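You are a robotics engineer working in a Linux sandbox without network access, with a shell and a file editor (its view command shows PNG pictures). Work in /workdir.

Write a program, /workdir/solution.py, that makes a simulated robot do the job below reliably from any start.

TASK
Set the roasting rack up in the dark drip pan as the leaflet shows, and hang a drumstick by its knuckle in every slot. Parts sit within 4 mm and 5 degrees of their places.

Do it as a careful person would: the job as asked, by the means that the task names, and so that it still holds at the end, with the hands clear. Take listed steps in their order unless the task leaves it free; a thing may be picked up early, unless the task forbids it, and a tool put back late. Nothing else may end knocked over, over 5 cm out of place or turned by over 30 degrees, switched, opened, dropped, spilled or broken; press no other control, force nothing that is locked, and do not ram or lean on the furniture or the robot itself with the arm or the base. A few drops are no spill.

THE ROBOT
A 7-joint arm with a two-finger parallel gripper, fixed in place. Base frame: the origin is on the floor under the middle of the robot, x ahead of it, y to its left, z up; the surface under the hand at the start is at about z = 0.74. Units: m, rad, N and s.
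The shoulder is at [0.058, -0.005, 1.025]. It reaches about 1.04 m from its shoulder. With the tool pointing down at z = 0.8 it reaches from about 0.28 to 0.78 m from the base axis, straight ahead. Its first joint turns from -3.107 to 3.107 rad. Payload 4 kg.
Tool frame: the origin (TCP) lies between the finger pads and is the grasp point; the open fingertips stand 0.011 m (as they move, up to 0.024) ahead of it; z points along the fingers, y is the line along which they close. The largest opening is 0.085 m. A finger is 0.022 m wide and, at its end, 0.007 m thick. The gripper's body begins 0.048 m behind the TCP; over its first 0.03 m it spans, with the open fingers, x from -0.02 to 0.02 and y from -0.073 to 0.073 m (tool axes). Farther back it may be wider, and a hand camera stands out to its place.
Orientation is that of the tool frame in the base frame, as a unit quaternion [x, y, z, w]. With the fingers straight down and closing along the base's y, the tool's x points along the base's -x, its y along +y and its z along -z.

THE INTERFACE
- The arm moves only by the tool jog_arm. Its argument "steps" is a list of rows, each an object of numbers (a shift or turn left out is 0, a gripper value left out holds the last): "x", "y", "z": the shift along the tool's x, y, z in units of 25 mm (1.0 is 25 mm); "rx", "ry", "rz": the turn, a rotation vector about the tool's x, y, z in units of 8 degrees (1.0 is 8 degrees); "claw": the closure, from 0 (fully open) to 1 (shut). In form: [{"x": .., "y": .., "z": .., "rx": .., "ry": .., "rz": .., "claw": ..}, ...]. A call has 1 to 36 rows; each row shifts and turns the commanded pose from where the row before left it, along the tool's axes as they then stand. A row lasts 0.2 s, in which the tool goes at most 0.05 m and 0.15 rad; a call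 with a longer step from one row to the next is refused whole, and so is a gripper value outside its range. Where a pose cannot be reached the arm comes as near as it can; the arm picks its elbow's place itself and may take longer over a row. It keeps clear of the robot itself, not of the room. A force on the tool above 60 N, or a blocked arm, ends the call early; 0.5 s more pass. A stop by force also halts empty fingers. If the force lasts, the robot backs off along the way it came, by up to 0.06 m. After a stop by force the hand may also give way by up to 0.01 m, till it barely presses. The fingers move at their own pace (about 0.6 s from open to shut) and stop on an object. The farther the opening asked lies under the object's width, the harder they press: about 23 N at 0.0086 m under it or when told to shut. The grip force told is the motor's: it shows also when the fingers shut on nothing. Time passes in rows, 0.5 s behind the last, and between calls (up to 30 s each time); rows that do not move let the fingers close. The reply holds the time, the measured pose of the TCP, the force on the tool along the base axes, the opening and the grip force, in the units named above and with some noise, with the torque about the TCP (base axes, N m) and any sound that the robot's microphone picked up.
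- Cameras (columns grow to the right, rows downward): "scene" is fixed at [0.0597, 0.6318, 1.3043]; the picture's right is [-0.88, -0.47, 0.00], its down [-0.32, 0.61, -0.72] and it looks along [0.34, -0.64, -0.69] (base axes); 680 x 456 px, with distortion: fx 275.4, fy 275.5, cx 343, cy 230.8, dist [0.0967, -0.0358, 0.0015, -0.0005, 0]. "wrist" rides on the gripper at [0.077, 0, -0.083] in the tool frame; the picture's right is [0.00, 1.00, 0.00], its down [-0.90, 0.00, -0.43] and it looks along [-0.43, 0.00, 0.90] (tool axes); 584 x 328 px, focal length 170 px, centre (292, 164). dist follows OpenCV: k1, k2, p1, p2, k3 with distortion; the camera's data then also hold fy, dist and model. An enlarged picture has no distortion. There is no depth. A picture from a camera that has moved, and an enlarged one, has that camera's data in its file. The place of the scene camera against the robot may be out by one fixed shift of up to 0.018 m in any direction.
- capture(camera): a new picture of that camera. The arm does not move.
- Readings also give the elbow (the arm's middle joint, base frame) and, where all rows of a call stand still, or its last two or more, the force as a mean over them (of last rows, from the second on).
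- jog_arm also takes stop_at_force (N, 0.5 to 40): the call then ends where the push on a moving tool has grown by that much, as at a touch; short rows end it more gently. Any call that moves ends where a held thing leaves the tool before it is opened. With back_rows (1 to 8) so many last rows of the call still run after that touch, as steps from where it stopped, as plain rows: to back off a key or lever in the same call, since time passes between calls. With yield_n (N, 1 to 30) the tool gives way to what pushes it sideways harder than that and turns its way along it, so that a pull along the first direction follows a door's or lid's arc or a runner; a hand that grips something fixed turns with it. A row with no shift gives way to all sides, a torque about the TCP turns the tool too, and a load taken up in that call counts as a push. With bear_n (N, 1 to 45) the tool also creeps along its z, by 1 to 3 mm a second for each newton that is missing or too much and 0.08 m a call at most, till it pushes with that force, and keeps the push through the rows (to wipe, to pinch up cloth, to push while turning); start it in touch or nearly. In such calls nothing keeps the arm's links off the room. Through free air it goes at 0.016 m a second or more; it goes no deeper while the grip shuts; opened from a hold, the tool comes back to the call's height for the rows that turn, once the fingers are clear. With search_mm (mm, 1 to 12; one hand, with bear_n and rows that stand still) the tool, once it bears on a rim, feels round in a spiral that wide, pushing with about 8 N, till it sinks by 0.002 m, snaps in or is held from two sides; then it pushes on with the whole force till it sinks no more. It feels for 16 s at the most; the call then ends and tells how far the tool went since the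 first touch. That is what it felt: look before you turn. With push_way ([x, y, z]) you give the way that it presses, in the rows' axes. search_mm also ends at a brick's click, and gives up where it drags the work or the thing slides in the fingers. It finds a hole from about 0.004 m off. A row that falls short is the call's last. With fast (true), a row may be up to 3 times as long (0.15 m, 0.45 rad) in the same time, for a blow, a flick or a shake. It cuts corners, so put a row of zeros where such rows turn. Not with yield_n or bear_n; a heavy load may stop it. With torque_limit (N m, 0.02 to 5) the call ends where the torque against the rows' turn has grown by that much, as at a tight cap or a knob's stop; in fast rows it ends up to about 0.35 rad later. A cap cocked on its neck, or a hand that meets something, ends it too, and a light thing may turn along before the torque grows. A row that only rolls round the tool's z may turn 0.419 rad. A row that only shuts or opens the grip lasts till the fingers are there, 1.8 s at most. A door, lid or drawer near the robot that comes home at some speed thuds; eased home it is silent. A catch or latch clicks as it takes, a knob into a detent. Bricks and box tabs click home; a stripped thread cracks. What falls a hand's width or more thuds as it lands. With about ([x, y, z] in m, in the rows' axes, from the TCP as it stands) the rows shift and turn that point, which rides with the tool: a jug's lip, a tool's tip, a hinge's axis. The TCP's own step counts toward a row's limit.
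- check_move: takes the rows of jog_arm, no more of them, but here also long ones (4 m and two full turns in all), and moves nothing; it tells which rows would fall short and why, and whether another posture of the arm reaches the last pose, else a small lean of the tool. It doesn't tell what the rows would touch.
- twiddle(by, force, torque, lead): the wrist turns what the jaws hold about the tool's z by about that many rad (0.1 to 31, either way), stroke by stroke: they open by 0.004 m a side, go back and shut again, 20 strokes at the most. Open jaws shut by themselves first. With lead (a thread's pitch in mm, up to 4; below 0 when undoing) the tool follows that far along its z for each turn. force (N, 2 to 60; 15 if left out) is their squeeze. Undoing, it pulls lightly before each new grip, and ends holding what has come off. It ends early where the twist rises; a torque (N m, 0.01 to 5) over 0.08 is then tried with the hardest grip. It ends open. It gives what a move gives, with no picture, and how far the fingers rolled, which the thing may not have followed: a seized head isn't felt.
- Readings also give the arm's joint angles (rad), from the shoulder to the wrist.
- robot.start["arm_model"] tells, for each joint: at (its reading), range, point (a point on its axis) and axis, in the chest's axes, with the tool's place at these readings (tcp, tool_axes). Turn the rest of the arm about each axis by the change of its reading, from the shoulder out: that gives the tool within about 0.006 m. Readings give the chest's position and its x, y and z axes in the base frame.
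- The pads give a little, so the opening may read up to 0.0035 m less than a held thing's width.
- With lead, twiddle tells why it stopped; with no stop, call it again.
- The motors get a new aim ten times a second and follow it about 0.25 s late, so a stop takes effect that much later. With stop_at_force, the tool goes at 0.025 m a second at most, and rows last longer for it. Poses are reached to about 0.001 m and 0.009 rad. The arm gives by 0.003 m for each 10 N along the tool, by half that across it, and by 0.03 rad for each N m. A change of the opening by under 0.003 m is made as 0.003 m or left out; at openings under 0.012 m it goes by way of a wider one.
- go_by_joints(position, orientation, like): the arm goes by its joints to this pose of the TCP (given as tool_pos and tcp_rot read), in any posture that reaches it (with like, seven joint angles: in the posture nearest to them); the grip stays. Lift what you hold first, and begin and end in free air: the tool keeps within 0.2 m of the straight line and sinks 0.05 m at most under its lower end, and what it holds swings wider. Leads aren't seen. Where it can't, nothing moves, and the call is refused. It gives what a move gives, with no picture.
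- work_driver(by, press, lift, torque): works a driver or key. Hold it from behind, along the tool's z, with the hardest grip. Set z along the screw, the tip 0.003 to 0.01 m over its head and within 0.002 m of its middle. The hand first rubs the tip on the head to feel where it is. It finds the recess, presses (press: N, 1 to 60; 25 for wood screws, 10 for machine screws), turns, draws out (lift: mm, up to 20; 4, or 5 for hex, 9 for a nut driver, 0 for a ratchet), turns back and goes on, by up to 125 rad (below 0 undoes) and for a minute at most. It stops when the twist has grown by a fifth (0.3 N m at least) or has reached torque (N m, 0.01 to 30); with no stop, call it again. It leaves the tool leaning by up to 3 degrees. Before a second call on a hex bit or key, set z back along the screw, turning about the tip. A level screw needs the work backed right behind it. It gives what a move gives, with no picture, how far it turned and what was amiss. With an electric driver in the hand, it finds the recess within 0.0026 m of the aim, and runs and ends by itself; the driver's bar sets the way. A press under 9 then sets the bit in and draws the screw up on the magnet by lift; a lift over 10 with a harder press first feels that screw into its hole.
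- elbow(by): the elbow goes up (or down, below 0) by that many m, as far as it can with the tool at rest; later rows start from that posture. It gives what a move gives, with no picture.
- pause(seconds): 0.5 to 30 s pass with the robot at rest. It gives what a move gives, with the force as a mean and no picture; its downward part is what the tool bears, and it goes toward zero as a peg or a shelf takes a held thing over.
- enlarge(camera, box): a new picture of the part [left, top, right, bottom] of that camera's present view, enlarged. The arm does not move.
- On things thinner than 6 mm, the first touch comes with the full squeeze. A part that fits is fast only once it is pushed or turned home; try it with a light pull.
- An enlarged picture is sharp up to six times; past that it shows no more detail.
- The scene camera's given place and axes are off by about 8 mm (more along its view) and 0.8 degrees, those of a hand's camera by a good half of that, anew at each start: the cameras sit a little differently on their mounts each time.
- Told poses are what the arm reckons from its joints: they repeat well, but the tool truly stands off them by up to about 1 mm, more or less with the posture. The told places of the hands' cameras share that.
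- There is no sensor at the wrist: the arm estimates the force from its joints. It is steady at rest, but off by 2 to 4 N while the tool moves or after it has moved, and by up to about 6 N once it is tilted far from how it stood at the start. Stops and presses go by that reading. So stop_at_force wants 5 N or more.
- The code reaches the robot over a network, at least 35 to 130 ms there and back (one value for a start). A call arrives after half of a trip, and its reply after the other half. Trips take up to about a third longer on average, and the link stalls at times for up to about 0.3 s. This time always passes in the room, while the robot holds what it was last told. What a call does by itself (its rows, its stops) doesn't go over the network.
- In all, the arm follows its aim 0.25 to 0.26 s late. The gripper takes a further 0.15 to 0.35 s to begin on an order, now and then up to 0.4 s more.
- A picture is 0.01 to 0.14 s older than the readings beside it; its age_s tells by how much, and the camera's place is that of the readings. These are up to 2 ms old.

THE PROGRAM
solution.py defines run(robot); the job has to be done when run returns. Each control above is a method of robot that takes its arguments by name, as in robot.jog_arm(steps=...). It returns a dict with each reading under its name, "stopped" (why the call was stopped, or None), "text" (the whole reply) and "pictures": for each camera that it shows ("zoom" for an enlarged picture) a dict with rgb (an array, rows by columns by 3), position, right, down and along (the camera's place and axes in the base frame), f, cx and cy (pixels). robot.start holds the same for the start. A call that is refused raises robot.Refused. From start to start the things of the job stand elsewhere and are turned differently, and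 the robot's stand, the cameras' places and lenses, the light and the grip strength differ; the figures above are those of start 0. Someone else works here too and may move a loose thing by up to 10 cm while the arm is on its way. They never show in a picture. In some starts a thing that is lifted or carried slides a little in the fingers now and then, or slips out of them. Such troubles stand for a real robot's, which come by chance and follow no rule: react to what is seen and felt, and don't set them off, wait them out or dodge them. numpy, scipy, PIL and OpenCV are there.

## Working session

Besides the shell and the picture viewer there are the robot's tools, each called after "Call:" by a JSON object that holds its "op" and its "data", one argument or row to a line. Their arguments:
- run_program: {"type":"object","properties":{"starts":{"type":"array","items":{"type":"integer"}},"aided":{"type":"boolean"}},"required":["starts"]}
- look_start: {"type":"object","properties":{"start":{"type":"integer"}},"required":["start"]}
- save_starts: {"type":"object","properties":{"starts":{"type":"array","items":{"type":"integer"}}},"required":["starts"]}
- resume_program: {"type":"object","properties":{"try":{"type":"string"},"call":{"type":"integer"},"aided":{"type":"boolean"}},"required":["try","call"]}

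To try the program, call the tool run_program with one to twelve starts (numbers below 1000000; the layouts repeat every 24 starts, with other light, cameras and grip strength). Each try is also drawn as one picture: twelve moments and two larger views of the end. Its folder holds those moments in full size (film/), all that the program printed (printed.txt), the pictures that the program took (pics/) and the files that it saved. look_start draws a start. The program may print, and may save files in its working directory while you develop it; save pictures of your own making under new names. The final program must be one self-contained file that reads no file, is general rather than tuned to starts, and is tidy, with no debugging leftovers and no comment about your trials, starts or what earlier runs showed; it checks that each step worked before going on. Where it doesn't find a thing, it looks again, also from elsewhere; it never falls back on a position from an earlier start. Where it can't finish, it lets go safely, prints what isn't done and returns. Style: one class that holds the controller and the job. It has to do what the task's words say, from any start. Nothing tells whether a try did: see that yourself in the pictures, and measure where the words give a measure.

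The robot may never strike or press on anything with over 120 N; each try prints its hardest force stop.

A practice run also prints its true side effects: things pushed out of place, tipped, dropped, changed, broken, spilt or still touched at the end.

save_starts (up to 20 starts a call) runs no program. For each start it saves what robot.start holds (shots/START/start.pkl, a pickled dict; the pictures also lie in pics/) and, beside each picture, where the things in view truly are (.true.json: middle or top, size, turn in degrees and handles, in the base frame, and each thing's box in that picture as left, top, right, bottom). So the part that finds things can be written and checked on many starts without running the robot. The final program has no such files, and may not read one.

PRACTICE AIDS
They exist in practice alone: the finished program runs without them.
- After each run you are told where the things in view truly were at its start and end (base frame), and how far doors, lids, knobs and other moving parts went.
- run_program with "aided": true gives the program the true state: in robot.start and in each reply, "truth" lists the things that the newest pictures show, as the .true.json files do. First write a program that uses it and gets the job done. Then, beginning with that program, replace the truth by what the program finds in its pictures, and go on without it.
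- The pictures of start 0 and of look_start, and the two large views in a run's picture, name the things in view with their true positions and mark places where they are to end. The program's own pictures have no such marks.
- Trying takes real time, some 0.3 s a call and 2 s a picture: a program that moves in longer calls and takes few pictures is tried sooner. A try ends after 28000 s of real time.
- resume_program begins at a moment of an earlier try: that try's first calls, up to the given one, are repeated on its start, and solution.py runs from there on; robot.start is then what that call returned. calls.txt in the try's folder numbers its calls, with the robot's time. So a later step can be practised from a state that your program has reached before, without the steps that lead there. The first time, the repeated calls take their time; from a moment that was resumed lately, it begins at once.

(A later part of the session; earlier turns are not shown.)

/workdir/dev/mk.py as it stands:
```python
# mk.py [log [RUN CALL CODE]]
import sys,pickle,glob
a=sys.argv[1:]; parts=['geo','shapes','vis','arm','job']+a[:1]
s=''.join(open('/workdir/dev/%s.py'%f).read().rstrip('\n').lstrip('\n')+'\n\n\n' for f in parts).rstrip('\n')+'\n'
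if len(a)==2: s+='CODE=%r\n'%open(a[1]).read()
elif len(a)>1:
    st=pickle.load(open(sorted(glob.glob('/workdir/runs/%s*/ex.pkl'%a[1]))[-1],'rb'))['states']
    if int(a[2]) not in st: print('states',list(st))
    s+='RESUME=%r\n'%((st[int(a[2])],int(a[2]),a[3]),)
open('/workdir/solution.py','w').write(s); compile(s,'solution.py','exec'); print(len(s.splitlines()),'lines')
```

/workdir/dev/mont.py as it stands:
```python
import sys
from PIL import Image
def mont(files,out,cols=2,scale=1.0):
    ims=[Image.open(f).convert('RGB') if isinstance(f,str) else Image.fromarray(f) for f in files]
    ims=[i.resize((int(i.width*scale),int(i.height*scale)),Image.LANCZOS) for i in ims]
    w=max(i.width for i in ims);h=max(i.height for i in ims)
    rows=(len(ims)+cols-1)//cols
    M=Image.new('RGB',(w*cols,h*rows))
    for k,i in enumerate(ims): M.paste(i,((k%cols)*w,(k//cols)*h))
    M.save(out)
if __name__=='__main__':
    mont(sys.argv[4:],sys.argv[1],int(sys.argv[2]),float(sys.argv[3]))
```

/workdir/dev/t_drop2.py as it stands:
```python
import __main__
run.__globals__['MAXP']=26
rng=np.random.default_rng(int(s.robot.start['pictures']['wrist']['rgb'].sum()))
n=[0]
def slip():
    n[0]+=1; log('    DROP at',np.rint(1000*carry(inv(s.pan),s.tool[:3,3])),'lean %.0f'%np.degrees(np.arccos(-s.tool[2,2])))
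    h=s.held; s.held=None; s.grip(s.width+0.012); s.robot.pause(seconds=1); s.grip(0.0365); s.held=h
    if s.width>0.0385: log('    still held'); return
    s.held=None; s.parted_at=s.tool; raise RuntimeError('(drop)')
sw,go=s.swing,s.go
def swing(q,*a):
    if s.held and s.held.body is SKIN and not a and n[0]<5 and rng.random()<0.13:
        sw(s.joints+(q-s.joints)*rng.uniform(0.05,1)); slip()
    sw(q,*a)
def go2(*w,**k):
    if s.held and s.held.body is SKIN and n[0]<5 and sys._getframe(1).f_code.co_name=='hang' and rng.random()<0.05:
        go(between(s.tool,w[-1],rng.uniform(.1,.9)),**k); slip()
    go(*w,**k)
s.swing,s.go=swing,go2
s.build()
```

```bash
cd /workdir && cat dev/geo.py dev/vis.py dev/arm.py
```

```text
"""Builds the roasting rack in its drip pan and hangs the eight drumsticks in it.

Rack axes: x across the pan (the slots run along it), y along the pan and away from the robot, z up from the board.
"""
import itertools
from contextlib import suppress
from types import SimpleNamespace

import cv2
import numpy as np
from scipy.optimize import least_squares
from scipy.spatial.transform import Rotation

X, Y, UP = np.eye(3)
inv = np.linalg.inv


# ---------------------------------------------------------------- poses

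def unit(v):
    v = np.asarray(v, float)
    return v / np.maximum(np.linalg.norm(v, axis=-1, keepdims=True), 1e-12)


def shift(x=0.0, y=0.0, z=0.0):
    T = np.eye(4)
    T[:3, 3] = x, y, z
    return T


def twist(by):
    """The pose given by three shifts and a rotation vector."""
    T = shift(*by[:3])
    T[:3, :3] = Rotation.from_rotvec(by[3:]).as_matrix()
    return T


def untwist(T):
    return np.r_[T[:3, 3], Rotation.from_matrix(T[:3, :3]).as_rotvec()]


def turn(axis, degrees):
    return twist(np.r_[0, 0, 0, axis * np.radians(degrees)])


def pose(origin, z, x):
    """The pose at origin with this z axis, and its x axis as near to x as may be."""
    z = unit(z)
    x = unit(x - z * (x @ z))
    T = shift(*origin)
    T[:3, :3] = np.column_stack([x, np.cross(z, x), z])
    return T


def moved(T, by):
    return shift(*by) @ T


def carry(T, points):
    return np.asarray(points, float) @ T[:3, :3].T + T[:3, 3]


def gap(A, B):
    """Distance and angle (degrees) between two poses."""
    by = untwist(inv(A) @ B)
    return np.linalg.norm(by[:3]), np.degrees(np.linalg.norm(by[3:]))


def between(A, B, part):
    return A @ twist(part * untwist(inv(A) @ B))


def corners(low, high):
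    return np.array(list(itertools.product(*zip(low, high))), float)


# ---------------------------------------------------------------- seeing
MM_DEGREES = np.repeat([0.001, np.pi / 180], 3)
REACHES = (0.008, 0.005, 0.003, 0.002, 0.0015)
WIDE_REACHES = (0.014, 0.01, 0.006, 0.003, 0.002)


def project(view, points):
    """Pixels and depths of points."""
    q = carry(inv(view.pose), points)
    depth = np.maximum(q[..., 2], 0.005)
    x, y = q[..., 0] / depth, q[..., 1] / depth
    if view.dist is not None:
        k1, k2, p1, p2 = view.dist[:4]
        r = np.minimum(x * x + y * y, 2.5)
        gain = 1 + k1 * r + k2 * r * r
        x, y = x * gain + 2 * p1 * x * y + p2 * (r + 2 * x * x), y * gain + 2 * p2 * x * y + p1 * (r + 2 * y * y)
    return np.stack([x, y], -1) * view.f + view.centre, depth


def sample(image, pixels):
    return cv2.remap(image, pixels.astype(np.float32), None, cv2.INTER_LINEAR)


def make_view(picture, mount=np.eye(4), cover=()):
    """A picture with its camera's pose and the mask of what the convex point sets of cover leave free."""
    told = shift(*picture["position"])
    told[:3, :3] = Rotation.from_matrix(np.column_stack([picture[k] for k in ("right", "down", "along")])).as_matrix()
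    image = cv2.GaussianBlur(np.float32(picture["rgb"]), (0, 0), 0.8)
    view = SimpleNamespace(told=told, pose=told @ mount, image=image, f=picture["f"], dist=picture.get("dist"),
                           centre=np.array([picture["cx"], picture["cy"]]) - 0.5, free=np.zeros(image.shape[:2], np.float32))
    view.free[2:-2, 2:-2] = 1
    hide(view, cover)
    return view


def hide(view, cover):
    for points in cover:
        hull = cv2.convexHull(np.int32(project(view, points)[0]))
        cv2.fillConvexPoly(view.free, hull, 0)
        cv2.polylines(view.free, [hull], True, 0, 3 + int(view.f / 60))


def edges(view, thing, T, reach):
    """For each visible point of a shape's outline at T: the best edge within reach (m) across the outline."""
    points, along = thing.outline(carry(inv(T), view.pose[:3, 3]))
    if not len(points):
        return None
    pixels, depth = project(view, carry(T, points))
    seen = (sample(view.free, pixels[None])[0] > 0.99) & (depth > 0.02)
    points, pixels, depth = points[seen], pixels[seen], depth[seen]
    if not len(points):
        return None
    along = unit(project(view, carry(T, points + 1e-4 * along[seen]))[0] - pixels)
    out = along[:, ::-1] * (-1, 1)
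    reach = np.maximum(reach * view.f / depth, 1.5)[:, None]
    steps = np.arange(-int(reach.max()) - 3, int(reach.max()) + 4)
    lines = pixels[:, None] + steps[:, None] * out[:, None]
    colours = sum(sample(view.image, lines + k * along[:, None]) for k in (-2, -1, 0, 1, 2)) / 5
    change = colours[:, :-2] - colours[:, 2:]
    strength = np.linalg.norm(change, axis=2) if thing.tint is None else np.maximum(change @ thing.tint, 0)
    before, middle, after = strength[:, :-2], strength[:, 1:-1], strength[:, 2:]
    steps = steps[2:-2]
    peaks = (middle >= before) & (middle > after) & (np.abs(steps) <= reach) & (sample(view.free, lines[:, 2:-2]) > 0.99)
    worth = peaks * middle * np.exp(-(steps / reach) ** 2)
    best = np.arange(len(points)), worth.argmax(1)
    offset = steps[best[1]] + (after - before)[best] / np.maximum(2 * (2 * middle - before - after)[best], 1e-6) * peaks[best]
    weight = np.clip(peaks[best] * middle[best] / (0.06 * (colours[:, 2:-2][best].mean(1) + 40)) - 0.4, 0, 1)
    return SimpleNamespace(view=view, points=points, out=out, goal=(pixels * out).sum(1) + offset, offset=offset,
                           weight=weight, per_metre=view.f / depth)


def fit(views, thing, T, spread, reaches=REACHES):
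    """Moves T till the shape's outline lies on the pictures' edges. Gives the pose and the share of the outline that does.

    spread tells how far T may be out: three shifts (mm) and three turns (degrees) in its own axes.
    """
    spread = spread * MM_DEGREES
    by = np.zeros(6)
    for reach in reaches:
        found = [e for e in (edges(view, thing, T @ twist(by * spread), reach) for view in views) if e]
        if sum(len(e.points) for e in found) < 8:
            return T, 0.0
        weight = np.concatenate([e.weight for e in found])
        scale = np.concatenate([np.maximum(reach * e.per_metre / 4, 0.6) for e in found])

        def misses(by):
            at = T @ twist(by * spread)
            return np.concatenate([(project(e.view, carry(at, e.points))[0] * e.out).sum(1) - e.goal for e in found]) / scale

        miss = misses(by)
        slope = np.column_stack([(misses(by + 0.01 * d) - miss) / 0.01 for d in np.eye(6)])
        step = np.zeros(6)
        for _ in range(4):
            weighed = slope.T * weight / (1 + (miss + slope @ step) ** 2) * min(1, 25 / len(miss))
            step = -np.linalg.solve(weighed @ slope + np.eye(6), weighed @ miss + by)
        by += step
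    return T @ twist(by * spread), (weight * (np.abs(misses(by)) < 1.6)).mean()


def search(view, thing, T, region, half, yaws, count=4, cell=0.003):
    """Likely poses of a shape that lies like T, only elsewhere within half (x, y) of region and turned by one of yaws."""
    points, along = thing.outline(carry(inv(T), T[:3, 3] + UP))
    points, along = carry(T, points) - T[:3, 3], along @ T[:3, :3].T
    radius = int(np.abs(points[:, :2]).max() * 1.15 / cell) + 3
    x, y = (cell * np.arange(-int(h / cell) - radius, int(h / cell) + radius + 1) for h in half)
    grid = carry(region, np.dstack([*np.meshgrid(x, y), np.zeros((len(y), len(x)))]))
    grid[..., 2] = T[2, 3] + points[:, 2].mean()
    pixels, depth = project(view, grid)
    blur = max(0.4 * cell * view.f / np.median(depth), 0.3)
    top = np.log(sample(cv2.GaussianBlur(view.image, (0, 0), blur), pixels) + 40)
    change = (cv2.Sobel(top, -1, 1, 0) + 1j * cv2.Sobel(top, -1, 0, 1)) / 4
    field = (change ** 2).sum(2)
    field = field / (np.abs(field) + 0.015) * (cv2.erode(sample(view.free, pixels), np.ones((3, 3))) > 0.99)
    field = cv2.GaussianBlur(np.float32(np.dstack([field.real, field.imag])), (0, 0), 0.7)
    scores = []
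    for yaw in yaws:
        R = (inv(region) @ turn(UP, yaw))[:2, :3]
        spots, way = np.rint(points @ R.T / cell).astype(int) + radius, unit(along @ R.T) @ (1, 1j)
        stencil = np.zeros((2 * radius + 1,) * 2 + (2,), np.float32)
        np.add.at(stencil, (spots[:, 1], spots[:, 0]), -np.c_[(way ** 2).real, (way ** 2).imag] / len(spots))
        scores.append(cv2.matchTemplate(field, stencil, cv2.TM_CCORR))
    best, which = np.max(scores, 0), np.argmax(scores, 0)
    poses = []
    for _ in range(count):
        row, column = np.unravel_index(best.argmax(), best.shape)
        place = np.r_[grid[row + radius, column + radius, :2], T[2, 3]]
        poses.append(shift(*place) @ turn(UP, yaws[which[row, column]]) @ moved(T, -T[:3, 3]))
        cv2.circle(best, (int(column), int(row)), int(0.025 / cell), -1, -1)
    return poses


def best_fit(views, thing, guesses, spread, reaches=REACHES):
    """The fit, of those from several guesses, that puts the most of the outline on edges."""
    def worth(found):
        visible = [edges(view, thing, found[0], reaches[-1]) for view in views]
        return found[1] * sum(len(e.points) for e in visible if e) ** 0.5

    return max((fit(views, thing, T, spread, reaches) for T in guesses), key=worth)


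def around(*poses):
    """These poses and their neighbours: guesses that keep a fit from settling on some stronger edge beside the right one."""
    return [T @ shift(x, y) for T in poses for x in (0, -0.004, 0.004) for y in (0, -0.004, 0.004, -0.008, 0.008)]


def tilted(T, centre, about_x, about_y):
    """Poses like T, tilted about a point in its own axes by these degrees, round two level axes."""
    level = pose(carry(T, centre), UP, T[:3, 0])
    return [level @ turn(X, a) @ turn(Y, b) @ inv(level) @ T for a, b in itertools.product(about_x, about_y)]


def fit_stick(view, guesses, spread, reaches):
    """The best fit of a drumstick, whichever of its sides is up."""
    stick = best_fit([view], STICKS[0], guesses, spread, reaches)[0]
    return max((fit([view], thing, stick, spread, reaches) for thing in STICKS), key=lambda found: found[1])


def colour_at(view, points):
    """The middling colour at the points that the view shows, or black."""
    pixels = project(view, points)[0][None]
    seen = sample(view.free, pixels) > 0.99
    return np.median(sample(view.image, pixels)[seen], axis=0) if seen.any() else np.zeros(3)


def is_flesh(view, points):
    red, green, blue = colour_at(view, points)
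    return red > 90 and red >= green and red > 1.04 * blue


def shows(view, points):
    pixels, depth = project(view, points)
    return ((sample(view.free, pixels[None])[0] > 0.99) & (depth > 0.02)).mean()


def find_socket(view, T, reach):
    """The pixel of the middle of a socket's bright ring within reach (mm) of T, or None."""
    border = int(2 * reach)
    x, y = np.meshgrid(*2 * [np.arange(-20 - border, 21 + border) * 0.0005])
    pixels = project(view, carry(T, np.dstack([x, y, 0 * x])))[0]
    radius = np.hypot(x, y)[border:-border, border:-border]
    ring = np.float32((radius > 0.0045) & (radius < 0.008))
    match = cv2.matchTemplate(np.log(sample(view.image, pixels).mean(2) + 40), ring, cv2.TM_CCOEFF_NORMED)
    _, score, _, (column, row) = cv2.minMaxLoc(match)
    free = sample(view.free, pixels)[row:row + 41, column:column + 41].min() > 0.99
    return pixels[row + 20, column + 20] if free and score > 0.4 else None


def fit_pan(views, guess, loose=0.0):
    """The pan's pose by its sockets, the change of the camera's mount (if that is loose), and how many sockets agree."""
    marks = []
    for view in views:
        rim, score = fit([view], RIM, guess, (8, 8, 8 * loose, 0, 0, 2), WIDE_REACHES)
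        pixels = [find_socket(view, rim @ shift(*socket), 6 + 5 * loose) if score > 0.4 else None for socket in SOCKETS]
        marks += [(view, socket, pixel) for socket, pixel in zip(SOCKETS, pixels) if pixel is not None]
    if len(marks) < 2:
        return guess, np.eye(4), 0
    spread = np.r_[np.array((5, 5, 5, 0.6, 0.6, 0.6)) * loose, 50, 50, loose, 0, 0, 10] * np.tile(MM_DEGREES, 2)

    def poses(by):
        return guess @ twist((by * spread)[6:]), twist((by * spread)[:6])

    def misses(by):
        """In units of half a millimetre."""
        pan, mount = poses(by)
        out = []
        for view, socket, pixel in marks:
            at, depth = project(view, carry(view.pose @ inv(view.pose @ mount) @ pan, socket))
            out += list((at - pixel) * depth / view.f / 0.0005)
        return np.r_[out, by]

    found = least_squares(misses, np.zeros(12), loss="soft_l1")
    return *poses(found.x), (np.linalg.norm(found.fun[:-12].reshape(-1, 2), axis=1) < 5).sum()


# ---------------------------------------------------------------- the arm and the room it has
SWIVELS, BENDS = np.array(list(itertools.product(np.radians(np.arange(-90, 91, 7.5)), (1, -1)))).T
MAST = np.array([-0.06, 0.18])


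def make_arm(start):
    model = start["arm_model"]
    points = np.array(model["point"]) + start["chest position"]
    lengths = np.linalg.norm([points[3] - points[1], points[5] - points[3], np.subtract(model["tcp"], model["point"][5])], axis=1)
    return SimpleNamespace(shoulder=np.r_[points[0, :2], points[1, 2]], lengths=lengths, limits=np.array(model["range"]))


def tool_at(arm, q):
    T = shift(*arm.shoulder)
    for spin, bend, length in zip(np.degrees([q[0], -q[2], -q[4]]), np.degrees(q[1::2]), arm.lengths):
        T = T @ turn(UP, spin) @ turn(Y, bend) @ shift(0, 0, length)
    return T @ turn(UP, 180 - np.degrees(q[6]))


def postures(arm, T):
    """Joint angles that reach T, for each swivel of the elbow and bend of the wrist, and their margins (rad) to the limits."""
    upper, fore, hand = arm.lengths
    wrist = T[:3, 3] - hand * T[:3, 2] - arm.shoulder
    spare = upper + fore - np.linalg.norm(wrist)
    n, d = unit(wrist), upper + fore - max(spare, 1e-4)
    a = (upper ** 2 - fore ** 2 + d * d) / (2 * d)
    top = unit(UP - n * n[2])
    aside = np.outer(np.cos(SWIVELS), top) + np.outer(np.sin(SWIVELS), np.cross(n, top))
    elbow = a * n + np.sqrt(max(upper ** 2 - a * a, 0)) * aside
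    first = unit(elbow)
    ahead = np.sign(first[:, :2] @ n[:2] + 1e-9)
    q1, q2 = np.arctan2(ahead * first[:, 1], ahead * first[:, 0]), ahead * np.arccos(first[:, 2])
    R = Rotation.from_euler("ZY", np.c_[q1, q2])
    second = R.inv().apply(unit(n * d - elbow))
    q3, q4 = -np.arctan2(second[:, 1], second[:, 0]), np.arccos(np.clip(second[:, 2], -1, 1))
    M = (R * Rotation.from_euler("ZY", np.c_[-q3, q4])).inv().as_matrix() @ T[:3, :3] * (-1, -1, 1)
    q5, q7 = -np.arctan2(BENDS * M[:, 1, 2], BENDS * M[:, 0, 2]), -np.arctan2(BENDS * M[:, 2, 1], -BENDS * M[:, 2, 0])
    q6 = BENDS * np.arccos(np.clip(M[:, 2, 2], -1, 1))
    q = np.c_[q1, q2, q3, q4, q5, q6, q7]
    margin = np.minimum(q - arm.limits[:, 0], arm.limits[:, 1] - q).min(1)
    mast = np.linalg.norm(arm.shoulder[:2] + np.linspace(0, elbow[:, :2], 12) - MAST, axis=2).min(0)
    margin = np.min([margin, np.abs(q6), 2.7 + 0.6 * BENDS - np.abs(q5), 4 * (mast - 0.085)], axis=0)
    return q, np.minimum(margin, 12 * (spare - 0.004))


def posture(arm, poses, like=None):
    """The joint angles at the first pose whose swivel suits all the poses best, and its least margin."""
    sets, margins = zip(*(postures(arm, T) for T in poses))
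    margin = np.min(margins, 0)
    for a, b in zip(sets, sets[1:]):
        margin = np.where(np.abs(a - b).max(1) > np.pi, -1, margin)
    far = 0 if like is None else ((sets[0] - like) ** 2).sum(1)
    best = np.argmax(np.minimum(margin, 0.35) + 5 * np.minimum(margin, 0.1) - 0.12 * SWIVELS ** 2 - 0.008 * far)
    return sets[0][best], margin[best]


def nearest_posture(arm, T, like):
    """The joint angles at T that are most like some others, or None."""
    options, margins = postures(arm, T)
    best = np.argmin(((options - like) ** 2).sum(1) - 10 * np.minimum(margins, 0.15))
    return options[best] if margins[best] > 0.06 and np.abs(options[best] - like).max() < 1.2 else None


def raised(arm, joints, level):
    """The posture that lifts the tool toward a level, and draws it in as far as the arm needs to reach it there."""
    T = tool_at(arm, joints)
    inward = unit((arm.shoulder - T[:3, 3]) * (1, 1, 0))
    for rise, draw in itertools.product(np.arange(level - T[2, 3], 0.005, -0.03), np.arange(0, 0.15, 0.03)):
        found = nearest_posture(arm, moved(T, rise * UP + draw * inward), joints)
        if found is not None:
            return found
    return joints


def plan_route(arm, first, last, level, straight):
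    """Postures from first to last that cross over above a level: evenly by the joints, or with the tool near a straight line."""
    start, end = raised(arm, first, level), raised(arm, last, level)
    legs = int(np.abs(end - start).max() / 0.8) + 1 if straight else 1
    line = np.linspace(tool_at(arm, start)[:3, 3], tool_at(arm, end)[:3, 3], legs + 1)
    route = [first] + [start] * (start is not first)
    for joints, (x, y, z) in zip(np.linspace(start, end, legs + 1)[1:-1], line[1:-1]):
        T = tool_at(arm, joints)
        places = np.linspace((x, y, max(z, level)), np.maximum(T[:3, 3], (-1, -1, level)), 5)
        options = (nearest_posture(arm, moved(T, place - T[:3, 3]), joints) for place in places)
        route.append(next((q for q in options if q is not None), joints))
    return route + [end] * (end is not last) + [last]


def hand_parts(width):
    """Convex pieces of the hand in tool axes, fingers first: each an outline in y and z, and its span in x."""
    h, tip = width / 2, finger_tip(width)
    knee = (0.067 + 0.16 * h, -0.078 - 0.55 * max(h - 0.017, 0))
    finger = [([(h, tip), (h + 0.007, tip), (h + 0.007, tip - 0.04), (h, tip - 0.04)], 0.011),
              ([(h, tip - 0.006), (h + 0.0135, tip - 0.006), (h + 0.0135, tip - 0.04), (h, tip - 0.04)], 0.009),
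              ([(h, tip - 0.04), (h + 0.0135, tip - 0.04), (h + 0.031, tip - 0.048), (h + 0.002, tip - 0.052)], 0.015),
              ([(h + 0.02, tip - 0.048), (h + 0.031, tip - 0.048), knee, (0.04, -0.09)], 0.015),
              ([(h + 0.002, tip - 0.044), (h + 0.014, tip - 0.044), (0.019, -0.085), (0.007, -0.085)], 0.0195)]
    body = [(-20, 20, 43, -100, -70), (-20, 20, 20, -70, -50), (-39, 39, 18, -250, -100), (-18, 18, 39, -250, -100),
            (-30, 30, 30, -250, -100), (-47, 47, 47, -360, -250), (-57, -30, 15, -125, -87), (65, 102, 15, -121, -87),
            (39, 85, 47, -178, -140)]
    return ([(np.array(outline) * (side, 1), (-x, x)) for outline, x in finger for side in (1, -1)]
            + [(np.array([(y, z1), (-y, z1), (-y, z0), (y, z0)]), (x0, x1)) for x0, x1, y, z0, z1 in np.array(body) / 1000])


def finger_tip(width):
    """How far the fingertips stand ahead of the TCP at an opening."""
    return np.sqrt(0.05715 ** 2 - (width / 2 - 0.0049) ** 2) - 0.033


def hand_points(width):
    points = []
    for outline, (x0, x1) in hand_parts(width):
        step = 0.005 if outline[:, 1].max() > -0.06 else 0.014
        ring = np.vstack([np.linspace(a, b, int(np.linalg.norm(b - a) / step) + 2)[:-1]
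                          for a, b in zip(outline, np.roll(outline, -1, 0))])
        points += [np.c_[np.full(len(ring), x), ring] for x in np.linspace(x0, x1, int((x1 - x0) / step) + 2)]
    return np.vstack(points)


def clearance(room, points):
    """The least distance, up to 0.04 m, from points to a room of boxes (pose, low, high) and drumsticks (pose)."""
    least = 0.04
    for T, low, high in room.boxes:
        q = np.abs(carry(inv(T), points) - np.add(low, high) / 2) - np.subtract(high, low) / 2
        q = q[(q[:, 0] < least) & (q[:, 1] < least) & (q[:, 2] < least)]
        least = (np.linalg.norm(np.maximum(q, 0), axis=1) + np.minimum(q.max(1), 0)).min(initial=least)
    for T in room.sticks:
        x, y, z = carry(inv(T), points).T
        out = np.hypot(x, y) - np.interp(BONE - z, DRUM[:, 0], DRUM[:, 1])
        end = np.maximum(z - BONE, BONE - z - DRUM[-1, 0])
        least = np.where(end > 0, np.hypot(np.maximum(out, 0), end), out).min(initial=least)
    return least


def freedom(arm, room, points, route):
    """The least share of a good clearance that the tool's points keep along a route of postures. Near its ends less will do."""
    way = [tool_at(arm, q) for a, b in zip(route, route[1:]) for q in np.linspace(a, b, int(np.abs(b - a).max() / 0.07) + 3)]
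    free = np.array([clearance(room, carry(T, points)) for T in way])
    free += np.clip(0.004 - free[-1], 0, 0.003)
    run = np.r_[0, np.cumsum([gap(A, B)[0] for A, B in zip(way, way[1:])])]
    return (free / np.clip(np.minimum(free[0] + 0.1 * run, free[-1] + 0.1 * (run[-1] - run)), 0.001, 0.025)).min()


def swept(points, poses):
    return np.vstack([carry(T, points) for T in poses])
```

```bash
cd /workdir && python dev/mk.py log dev/t_drop2.py
```

```text
1628 lines
```

Call:
{"op": "run_program", "data": {
  "starts": [75,82,98,102],
  "aided": true
}}

```text
start 75: the program did not end by itself; ended at 5908 s after 2802 calls; force stops 0; side effects: none; picture: runs/043_start75/film.png
truly, at the start (base frame, m): dark drip pan middle [0.549, 0.345, 0.767], turned -46.0 degrees; steel leg frame middle [0.783, 0.085, 0.824], turned -46.0 degrees; steel leg frame middle [0.841, 0.14, 0.824], turned -46.0 degrees; slotted steel plate middle [0.223, 0.649, 0.764], turned -52.0 degrees; chicken drumstick middle [0.334, 0.408, 0.77], turned 47.0 degrees; chicken drumstick middle [0.391, 0.455, 0.77], turned 44.0 degrees; chicken drumstick middle [0.441, 0.505, 0.77], turned 40.0 degrees; chicken drumstick middle [0.501, 0.558, 0.77], turned 43.0 degrees; chicken drumstick middle [0.606, 0.128, 0.77], turned -141.0 degrees; chicken drumstick middle [0.651, 0.182, 0.77], turned -135.0 degrees; chicken drumstick middle [0.712, 0.231, 0.77], turned -137.0 degrees; chicken drumstick middle [0.763, 0.281, 0.77], turned -132.0 degrees; green cutting board middle [0.549, 0.345, 0.746], turned -46.0 degrees
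truly, at the end (base frame, m): dark drip pan middle [0.549, 0.345, 0.767], turned -46.0 degrees; steel leg frame middle [0.637, 0.43, 0.822], turned -46.0 degrees; steel leg frame middle [0.462, 0.261, 0.822], turned -46.0 degrees; slotted steel plate middle [0.55, 0.347, 0.89], turned -46.0 degrees; chicken drumstick middle [0.464, 0.314, 0.835], turned -46.0 degrees; chicken drumstick middle [0.505, 0.352, 0.834], turned -46.0 degrees; chicken drumstick middle [0.546, 0.393, 0.834], turned -46.0 degrees; chicken drumstick middle [0.587, 0.431, 0.834], turned -46.0 degrees; chicken drumstick middle [0.606, 0.128, 0.77], turned -141.0 degrees; chicken drumstick middle [0.651, 0.182, 0.77], turned -134.0 degrees; chicken drumstick middle [0.637, 0.216, 0.782], turned -178.0 degrees; chicken drumstick middle [0.636, 0.379, 0.834], turned -45.0 degrees; green cutting board middle [0.549, 0.345, 0.746], turned -46.0 degrees; frame stand middle [0.813, 0.114, 0.767], turned -46.0 degrees; drumstick rack leaflet middle [0.779, 0.631, 0.873], turned -46.0 degrees
a drumstick: (drop) | a drumstick: (drop) | a drumstick: the drumsticks don't stay in place | a drumstick: the drumsticks don't stay in place | a drumstick: the drumsticks don't stay in place | a drumstick: the drumsticks don't stay in place | a drumstick: the drumsticks don't stay in place | a drumstick: the drumsticks don't stay in place | a drumstick: the drumsticks don't stay in place | a drum

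start 82: the program did not end by itself; ended at 2059 s after 1173 calls; force stops 0; side effects: dr stick1 was dropped, not set down; dr stick3 was dropped, not set down; picture: runs/043_start82/film.png
truly, at the start (base frame, m): dark drip pan middle [0.545, 0.216, 0.767], turned -44.0 degrees; steel leg frame middle [0.789, -0.035, 0.824], turned -44.0 degrees; steel leg frame middle [0.845, 0.023, 0.824], turned -44.0 degrees; slotted steel plate middle [0.231, 0.513, 0.764], turned -23.0 degrees; chicken drumstick middle [0.328, 0.27, 0.77], turned 49.0 degrees; chicken drumstick middle [0.383, 0.319, 0.77], turned 46.0 degrees; chicken drumstick middle [0.431, 0.371, 0.77], turned 42.0 degrees; chicken drumstick middle [0.489, 0.426, 0.77], turned 45.0 degrees; chicken drumstick middle [0.611, 0.001, 0.77], turned -138.0 degrees; chicken drumstick middle [0.653, 0.057, 0.77], turned -132.0 degrees; chicken drumstick middle [0.713, 0.108, 0.77], turned -135.0 degrees; chicken drumstick middle [0.761, 0.16, 0.77], turned -130.0 degrees; frame stand middle [0.818, -0.005, 0.767], turned -44.0 degrees; green cutting board middle [0.545, 0.216, 0.746], turned -44.0 degrees
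truly, at the end (base frame, m): dark drip pan middle [0.544, 0.216, 0.767], turned -44.0 degrees; steel leg frame middle [0.459, 0.129, 0.822], turned -44.0 degrees; steel leg frame middle [0.629, 0.303, 0.822], turned -44.0 degrees; slotted steel plate middle [0.545, 0.216, 0.89], turned -44.0 degrees; chicken drumstick middle [0.499, 0.221, 0.834], turned -44.0 degrees; chicken drumstick middle [0.547, 0.383, 0.767], turned 127.0 degrees; chicken drumstick middle [0.577, 0.302, 0.834], turned -44.0 degrees; chicken drumstick middle [0.623, 0.471, 0.758], turned 42.0 degrees; chicken drumstick middle [0.59, 0.21, 0.834], turned -43.0 degrees; chicken drumstick middle [0.63, 0.25, 0.834], turned -44.0 degrees; chicken drumstick middle [0.538, 0.262, 0.834], turned -44.0 degrees; chicken drumstick middle [0.46, 0.181, 0.834], turned -44.0 degrees; green cutting board middle [0.545, 0.216, 0.746], turned -44.0 degrees; drumstick rack leaflet middle [0.789, 0.465, 0.873], turned -51.0 degrees; frame stand middle [0.818, -0.005, 0.767], turned -44.0 degrees
a drumstick: (drop) | a drumstick: (drop) | a drumstick: there is no free way | a drumstick: (drop) | a drumstick: it lay badly and has to be laid down anew | a drumstick: (drop) | a drumstick: (drop) | a drumstick: it lay badly and has to be laid down anew | a drumstick: no drumstick is in reach | a drumstick: no drumstick is in reach | a drumstick: no drumstick is in reach | a drumstick: no drum

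start 98: the program ran to its end; ended at 1074 s after 643 calls; force stops 0; side effects: none; picture: runs/043_start98/film.png
truly, at the start (base frame, m): dark drip pan middle [0.558, 0.204, 0.767], turned -47.0 degrees; steel leg frame middle [0.79, -0.058, 0.824], turned -47.0 degrees; steel leg frame middle [0.849, -0.003, 0.824], turned -47.0 degrees; slotted steel plate middle [0.277, 0.532, 0.764], turned 25.0 degrees; chicken drumstick middle [0.345, 0.269, 0.77], turned 46.0 degrees; chicken drumstick middle [0.401, 0.315, 0.77], turned 44.0 degrees; chicken drumstick middle [0.452, 0.365, 0.77], turned 39.0 degrees; chicken drumstick middle [0.512, 0.417, 0.77], turned 43.0 degrees; chicken drumstick middle [0.614, -0.013, 0.77], turned -141.0 degrees; chicken drumstick middle [0.659, 0.04, 0.77], turned -135.0 degrees; chicken drumstick middle [0.721, 0.089, 0.77], turned -137.0 degrees; chicken drumstick middle [0.772, 0.138, 0.77], turned -133.0 degrees; green cutting board middle [0.558, 0.204, 0.746], turned -47.0 degrees
truly, at the end (base frame, m): dark drip pan middle [0.559, 0.204, 0.767], turned -47.0 degrees; steel leg frame middle [0.47, 0.12, 0.822], turned -47.0 degrees; steel leg frame middle [0.647, 0.288, 0.822], turned -47.0 degrees; slotted steel plate middle [0.559, 0.205, 0.89], turned -47.0 degrees; chicken drumstick middle [0.474, 0.174, 0.834], turned -46.0 degrees; chicken drumstick middle [0.514, 0.213, 0.834], turned -46.0 degrees; chicken drumstick middle [0.555, 0.251, 0.834], turned -46.0 degrees; chicken drumstick middle [0.597, 0.289, 0.834], turned 134.0 degrees; chicken drumstick middle [0.524, 0.121, 0.834], turned -46.0 degrees; chicken drumstick middle [0.565, 0.16, 0.834], turned -46.0 degrees; chicken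 drumstick middle [0.605, 0.198, 0.834], turned -47.0 degrees; chicken drumstick middle [0.645, 0.238, 0.834], turned -46.0 degrees; green cutting board middle [0.558, 0.204, 0.746], turned -47.0 degrees; frame stand middle [0.821, -0.029, 0.767], turned -47.0 degrees; drumstick rack leaflet middle [0.764, 0.472, 0.873], turned -32.0 degrees
a drumstick: (drop) | a drumstick: it lay badly and has to be laid down anew | a drumstick: (drop) | a drumstick: (drop) | a drumstick: (drop) | a drumstick: (drop) | a drumstick: it lay badly and has to be laid down anew | Done: the rack stands and eight drumsticks hang in it.

start 102: the program ran to its end; ended at 1233 s after 751 calls; force stops 0; side effects: none; picture: runs/043_start102/film.png
truly, at the start (base frame, m): dark drip pan middle [0.423, 0.335, 0.767], turned -46.0 degrees; steel leg frame middle [0.659, 0.076, 0.824], turned -46.0 degrees; steel leg frame middle [0.717, 0.132, 0.824], turned -46.0 degrees; slotted steel plate middle [0.178, 0.584, 0.764], turned -46.0 degrees; chicken drumstick middle [0.208, 0.396, 0.77], turned 47.0 degrees; chicken drumstick middle [0.264, 0.443, 0.77], turned 45.0 degrees; chicken drumstick middle [0.314, 0.493, 0.77], turned 40.0 degrees; chicken drumstick middle [0.373, 0.547, 0.77], turned 44.0 degrees; chicken drumstick middle [0.482, 0.118, 0.77], turned -140.0 degrees; chicken drumstick middle [0.526, 0.172, 0.77], turned -134.0 degrees; chicken drumstick middle [0.588, 0.222, 0.77], turned -136.0 degrees; chicken drumstick middle [0.637, 0.273, 0.77], turned -132.0 degrees; green cutting board middle [0.423, 0.335, 0.746], turned -46.0 degrees; drumstick rack leaflet middle [0.644, 0.552, 0.873], turned -54.0 degrees; frame stand middle [0.689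, 0.106, 0.767], turned -46.0 degrees
truly, at the end (base frame, m): dark drip pan middle [0.423, 0.335, 0.767], turned -46.0 degrees; steel leg frame middle [0.336, 0.249, 0.822], turned -46.0 degrees; steel leg frame middle [0.51, 0.42, 0.822], turned -45.0 degrees; slotted steel plate middle [0.424, 0.334, 0.89], turned -46.0 degrees; chicken drumstick middle [0.339, 0.301, 0.834], turned -45.0 degrees; chicken drumstick middle [0.378, 0.34, 0.834], turned -46.0 degrees; chicken drumstick middle [0.468, 0.327, 0.834], turned -45.0 degrees; chicken drumstick middle [0.457, 0.419, 0.834], turned -45.0 degrees; chicken drumstick middle [0.388, 0.25, 0.834], turned -45.0 degrees; chicken drumstick middle [0.429, 0.288, 0.834], turned -45.0 degrees; chicken drumstick middle [0.509, 0.367, 0.834], turned -46.0 degrees; chicken drumstick middle [0.418, 0.379, 0.834], turned -45.0 degrees; green cutting board middle [0.423, 0.335, 0.746], turned -46.0 degrees; drumstick rack leaflet middle [0.644, 0.552, 0.873], turned -54.0 degrees; frame stand middle [0.689, 0.106, 0.767], turned -45.0 degrees
a drumstick: (drop) | a drumstick: it lay badly and has to be laid down anew | a drumstick: (drop) | a drumstick: (drop) | a drumstick: the held thing left the tool; the commanded pose is now the measured one | a drumstick: (drop) | a drumstick: it slipped out of the fingers | a drumstick: (drop) | a drumstick: it lay badly and has to be laid down anew | a drumstick: it slipped out of the fingers
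```

```bash
cd /workdir && cat dev/see.py dev/off.py; grep -n "DROP\|PRINT" runs/043_start75/log.txt | head -8; n=$(grep -n "DROP" runs/043_start75/log.txt | sed -n 2p | cut -d: -f1); sed -n "$n,+70p" runs/043_start75/log.txt | cut -c1-150
```

```text
# see.py RUN cols scale k1 k2 ... : pictures of a dev run with their fits drawn
import pickle,sys,glob
for f in ('geo','shapes','vis','arm'): exec(open('/workdir/dev/%s.py'%f).read())
sys.path.insert(0,'/workdir/dev')
from mont import mont
np.set_printoptions(precision=2,suppress=True,linewidth=170)
def load(r): return pickle.load(open(sorted(glob.glob('/workdir/runs/%s*/ex.pkl'%r))[-1],'rb'))
def V(p,mount=None,hand=True):
    p=dict(p,rgb=cv2.imdecode(p['jpg'],1))
    v=make_view(p,p['mount'] if mount is None else mount,[carry(p['T'],[(x,*q) for x in sp for q in o]) for o,sp in hand_parts(p['w'])[:12]] if hand else []); v.rgb=p['rgb']; v.truth=p['truth']; return v
STICK=STICKS[0]
def draw(v,items,scale=1):
    im=cv2.resize(v.rgb,None,fx=scale,fy=scale,interpolation=cv2.INTER_CUBIC)
    for k,(sh,T) in enumerate(items):
        p,_=sh.outline(carry(inv(T),v.pose[:3,3]))
        if len(p):
          for q in (project(v,carry(T,p))[0]+.5)*scale-.5:
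            if np.abs(q).max()<5000: cv2.circle(im,tuple(np.int32(q*8).tolist()),7,((255,0,0),(0,0,255),(255,0,255))[k%3],-1,cv2.LINE_AA,3)
    return im
def truepose(t):
    c=np.array(t['centre'],float); T=shift(*c)@turn(UP,t['yaw']); n=t['name']
    if 'drumstick' in n and 'leaf' not in n: return T@turn(X,t['tilt'])@shift(0,0,0.0615-BONE)
    return T@shift(0,0,-.015 if 'pan' in n else -.0665 if 'leg' in n else -.0095 if 'plate' in n else .015 if 'stand' in n else 0)
def truth(v,name): return [truepose(t) for t in v.truth if t['name']==name]
def er(A,B): return min((untwist(inv(A)@B@turn(UP,a))/MM_DEGREES for a in(0,180)),key=lambda e:np.abs(e[3:]).sum())
if __name__=='__main__':
    ims=[]; D=None
    for k in sys.argv[4:]:
        if D is None or ':' in k: D=load(k.split(':')[0] if ':' in k else sys.argv[1])
        k=int(k.split(':')[-1]); im=draw(V(D['pics'][k]),[(globals()[n],T) for j,n,T,s in D['fits'] if j==k and s>.3],float(sys.argv[3]))
        cv2.putText(im,str(k),(4,16),0,.55,(255,255,0),2); ims.append(im)
    mont(ims,'/workdir/m1.png',int(sys.argv[2]),1)
# offline: exec this; S(run, call) gives a RackBuilder with that saved state
__name__='x'; exec(open('/workdir/dev/see.py').read()); exec(open('/workdir/dev/job.py').read())
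def S(D,call):
    s=RackBuilder.__new__(RackBuilder); s.leaflet=None; s.__dict__.update(pickle.loads(D['states'][call])); s.held=None; s.tool=np.eye(4); s.width=.05; return s
98:    DROP at [-207.   35.  115.] lean 10
99:PRINT Trouble with a drumstick: (drop)
196:    DROP at [57. 80. 71.] lean 72
221:    DROP at [107.  21.  77.] lean 76
222:PRINT Trouble with a drumstick: (drop)
279:PRINT Trouble with a drumstick: the drumsticks don't stay in place
335:PRINT Trouble with a drumstick: the drumsticks don't stay in place
391:PRINT Trouble with a drumstick: the drumsticks don't stay in place
    DROP at [57. 80. 71.] lean 72
    still held
set_knuckle [1.0, 0.084] t=538 call=318
    fit 89 PLATE follow_plate 0.96 [ 0.2 -0.6  1.2  0.   0.   0.1] 
    fit 90 KNUCKLE see_knuckle 1.00 [ 0.5 -0.1  0.5  0.   0.   0.2] 
nudge [0.028, 0.017] t=547 call=324
    pinch w 21.6 F 22.5
    fit 91 PLATE follow_plate 0.99 [ 0.1 -0.6  0.9  0.   0.   0.1] 
    fit 92 KNUCKLE see_knuckle 0.97 [-0.6 -0.1  0.5  0.   0.   0.7] 
nudge [0.028, 0.017] t=574 call=335
    pinch w 21.6 F 21.0
    fit 93 PLATE follow_plate 0.97 [ 0.2 -0.8  1.1  0.   0.   0.1] 
    fit 94 KNUCKLE see_knuckle 0.97 [-0.3 -0.   0.5  0.   0.   1.2] 
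hang [1.0, 0.028] t=592 call=346
    pick [215.  38.  20.] handy lean 14
    sticks 95 3 true 3 [1, 0, 0]
    pick [215.  38.  20.] handy lean 14
    took w 42.0 F 28.4
    fit 96 STICK measure_stick 0.88 [ 0.6 -0.8 -1.4  1.8 -0.4  0.2] 
    inhand [ 0.5 -2.  -0.9 -6.  -0.6  0.3]
    plan tilt 10 roll -40 m 0.37
    fit 97 STICK measure_stick 0.86 [-1.8 -2.5  1.7 -3.1  6.7 -0.9] 
    inhand [ 0.6 -2.   0.8 -7.9 -0.3  0.7]
    fit 97 PLATE follow_plate 0.73 [ 0.3 -0.7  1.7  0.   0.   0.3] 
    plan tilt 10 roll -40 m 0.37
    DROP at [107.  21.  77.] lean 76
PRINT Trouble with a drumstick: (drop)
recover [] t=621 call=363
    MOVED chicken drumstick [0.637, 0.216, 0.782] -178.0 75
    fit 98 PLATE follow_plate 0.95 [-0.3 -0.3  1.9  0.   0.   0.1] 
    fit 99 KNUCKLE see_knuckle 0.43 [-1.3 -0.5  0.5  0.   0.   0.3] 
    fit 100 KNUCKLE see_knuckle 0.92 [-0.1 -0.5  0.5  0.   0.  -1.4] 
    fit 101 KNUCKLE see_knuckle 1.00 [-0.8 -0.3  0.5  0.   0.   3.2] 
    fit 102 KNUCKLE see_knuckle 0.95 [-0.1 -0.1 -0.5  0.   0.   3.9] 
    fit 103 KNUCKLE see_knuckle 0.67 [ 0.  -0.2  0.5  0.   0.   4.2] 
    fit 107 PLATE follow_plate 0.98 [-0.1 -0.6  1.5  0.   0.   0. ] 
    fit 108 KNUCKLE see_knuckle 1.00 [-0.3  0.1  0.5  0.   0.  -1. ] 
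    knuckles -1,84:34.9/-0 -1,28:35.3/-2 -1,-28:35.2/-1 -1,-84:35.6/-1 1,84:36.4/1
hang [1.0, 0.028] t=634 call=378
    sticks 109 2 true 3 [0, 0, 39]
    sticks 110 2 true 3 [1, 71, 37]
    sticks 111 2 true 3 [1, 71, 37]
    sticks 112 2 true 3 [1, 3, 42]
    sticks 113 2 true 3 [2, 3, 42]
    sticks 114 2 true 3 [2, 3, 42]
    sticks 115 2 true 3 [0, 3, 42]
    sticks 116 2 true 3 [0, 3, 42]
    pick [210. -36.  20.] handy lean 14
    sticks 117 2 true 3 [0, 0, 40]
    pick [208. -39.  20.] handy lean 15
    sticks 118 2 true 3 [0, 0, 40]
    sticks 119 2 true 3 [1, 71, 37]
    sticks 120 2 true 3 [1, 71, 37]
    sticks 121 2 true 3 [1, 55, 22]
    sticks 122 2 true 3 [2, 55, 22]
    sticks 123 2 true 3 [2, 55, 22]
    sticks 124 2 true 3 [0, 64, 29]
    sticks 125 2 true 3 [0, 64, 29]
    pick [146. -20.  20.] handy lean 14
    sticks 126 2 true 3 [1, 0, 39]
    pick [208. -38.  20.] handy lean 14
    sticks 127 2 true 3 [0, 0, 40]
    sticks 128 2 true 3 [1, 71, 37]
    sticks 129 2 true 3 [1, 71, 37]
    sticks 130 2 true 3 [1, 71, 37]
    sticks 131 2 true 3 [2, 71, 37]
    sticks 132 2 true 3 [2, 71, 37]
    sticks 133 2 true 3 [0, 64, 29]
    sticks 134 2 true 3 [0, 64, 29]
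    pick [146. -20.  20.] handy lean 14
    sticks 135 2 true 3 [1, 0, 39]
```

```bash
cd /workdir && grep -n "DROP\|PRINT" runs/043_start82/log.txt | head -18; n=$(grep -n "no drumstick" runs/043_start82/log.txt | sed -n 1p | cut -d: -f1); sed -n "$((n-25)),+45p" runs/043_start82/log.txt | cut -c1-150
```

```text
70:    DROP at [-133.   83.  185.] lean 56
71:PRINT Trouble with a drumstick: (drop)
121:    DROP at [-112.   43.  236.] lean 73
122:PRINT Trouble with a drumstick: (drop)
146:PRINT Trouble with a drumstick: there is no free way
169:    DROP at [-179.   29.  101.] lean 25
170:PRINT Trouble with a drumstick: (drop)
191:PRINT Trouble with a drumstick: it lay badly and has to be laid down anew
215:    DROP at [-120.   38.  193.] lean 85
216:PRINT Trouble with a drumstick: (drop)
238:    DROP at [-155.  -73.  113.] lean 39
239:PRINT Trouble with a drumstick: (drop)
258:PRINT Trouble with a drumstick: it lay badly and has to be laid down anew
455:PRINT Trouble with a drumstick: no drumstick is in reach
471:PRINT Trouble with a drumstick: no drumstick is in reach
486:PRINT Trouble with a drumstick: no drumstick is in reach
501:PRINT Trouble with a drumstick: no drumstick is in reach
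516:PRINT Trouble with a drumstick: no drumstick is in reach
    inhand [ 0.9 -2.1 -0.6 -8.2 -0.2  0.9]
    fit 276 PLATE follow_plate 0.78 [ 0.3 -0.5  0.6  0.   0.  -0.8] 
    plan tilt 10 roll -30 m 0.36
    fit 277 STICK measure_stick 0.88 [-0.8 -0.4 -0.7 -1.3  5.1  0.3] 
    inhand [ 1.2 -1.1 -0.5 -7.2 -0.2  1.6]
set_knuckle [1.0, 0.028] t=1494 call=795
    fit 278 PLATE follow_plate 0.93 [-0.6 -1.   1.1  0.   0.  -0.5] 
    fit 279 KNUCKLE see_knuckle 0.95 [1.  0.  0.5 0.  0.  0. ] 
nudge [0.028, 0.017] t=1503 call=801
    pinch w 21.8 F 17.6
    fit 280 PLATE follow_plate 0.93 [-0.5 -1.   0.9  0.   0.  -0.5] 
    fit 281 KNUCKLE see_knuckle 0.97 [ 0.1 -1.2  0.5  0.   0.  -2.9] 
nudge [0.028, 0.017] t=1521 call=812
    pinch w 21.8 F 18.3
    fit 282 PLATE follow_plate 0.92 [-0.4 -0.9  1.1  0.   0.  -0.5] 
    fit 283 KNUCKLE see_knuckle 0.97 [-0.8 -0.7  0.5  0.   0.  -0.1] 
hang [1.0, -0.028] t=1540 call=823
    sticks 284 1 true 2 [3, 138]
    sticks 285 1 true 2 [3, 138]
    sticks 286 1 true 2 [3, 139]
    sticks 287 1 true 2 [3, 138]
    sticks 288 1 true 2 [3, 138]
    sticks 289 1 true 2 [3, 140]
    sticks 290 1 true 2 [3, 140]
    sticks 291 1 true 2 [3, 139]
PRINT Trouble with a drumstick: no drumstick is in reach
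recover [] t=1574 call=841
    fit 292 PLATE follow_plate 0.92 [-0.8 -0.6  1.3  0.   0.  -0.4] 
    fit 293 KNUCKLE see_knuckle 0.68 [-0.9 -1.4  0.5  0.   0.  -4.8] 
    fit 294 KNUCKLE see_knuckle 0.95 [-0.3 -1.3  0.5  0.   0.  -1.2] 
    fit 295 KNUCKLE see_knuckle 1.00 [-0.7 -1.   0.5  0.   0.   1.9] 
    fit 296 KNUCKLE see_knuckle 0.89 [-1.  -0.6  0.5  0.   0.   6.5] 
    fit 297 KNUCKLE see_knuckle 0.76 [-0.1 -1.9  0.5  0.   0.   4.4] 
    fit 298 KNUCKLE see_knuckle 1.00 [-0.7 -0.8  0.5  0.   0.   0.2] 
    knuckles -1,84:37.3/-1 -1,-28:36.2/0 -1,-84:35.9/-1 -1,28:36.8/0 1,84:36.8/0 1,28:36.0/1
hang [1.0, -0.028] t=1583 call=851
    fit 301 LEAFLET find_leaflet 0.81 [713.7 405.3 740. ] 
    sticks 302 0 true 2 
    sticks 303 0 true 2 
    sticks 304 1 true 2 [3, 140]
    sticks 305 2 true 2 [3, 6]
PRINT Trouble with a drumstick: no drumstick is in reach
recover [] t=1604 call=861
    fit 306 PLATE follow_plate 0.95 [-0.5 -0.9  1.2  0.   0.  -0.4] 
    fit 307 KNUCKLE see_knuckle 0.71 [-0.6 -1.7  0.5  0.   0.  -4. ] 
    fit 308 KNUCKLE see_knuckle 0.95 [ 0.1 -1.6  0.5  0.   0.  -1.3] 
```

```bash
cd /workdir && python dev/see.py 043_start75 2 1.3 109 110 117 126 043_start82:304 043_start82:305
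```

```text
(no output)
```

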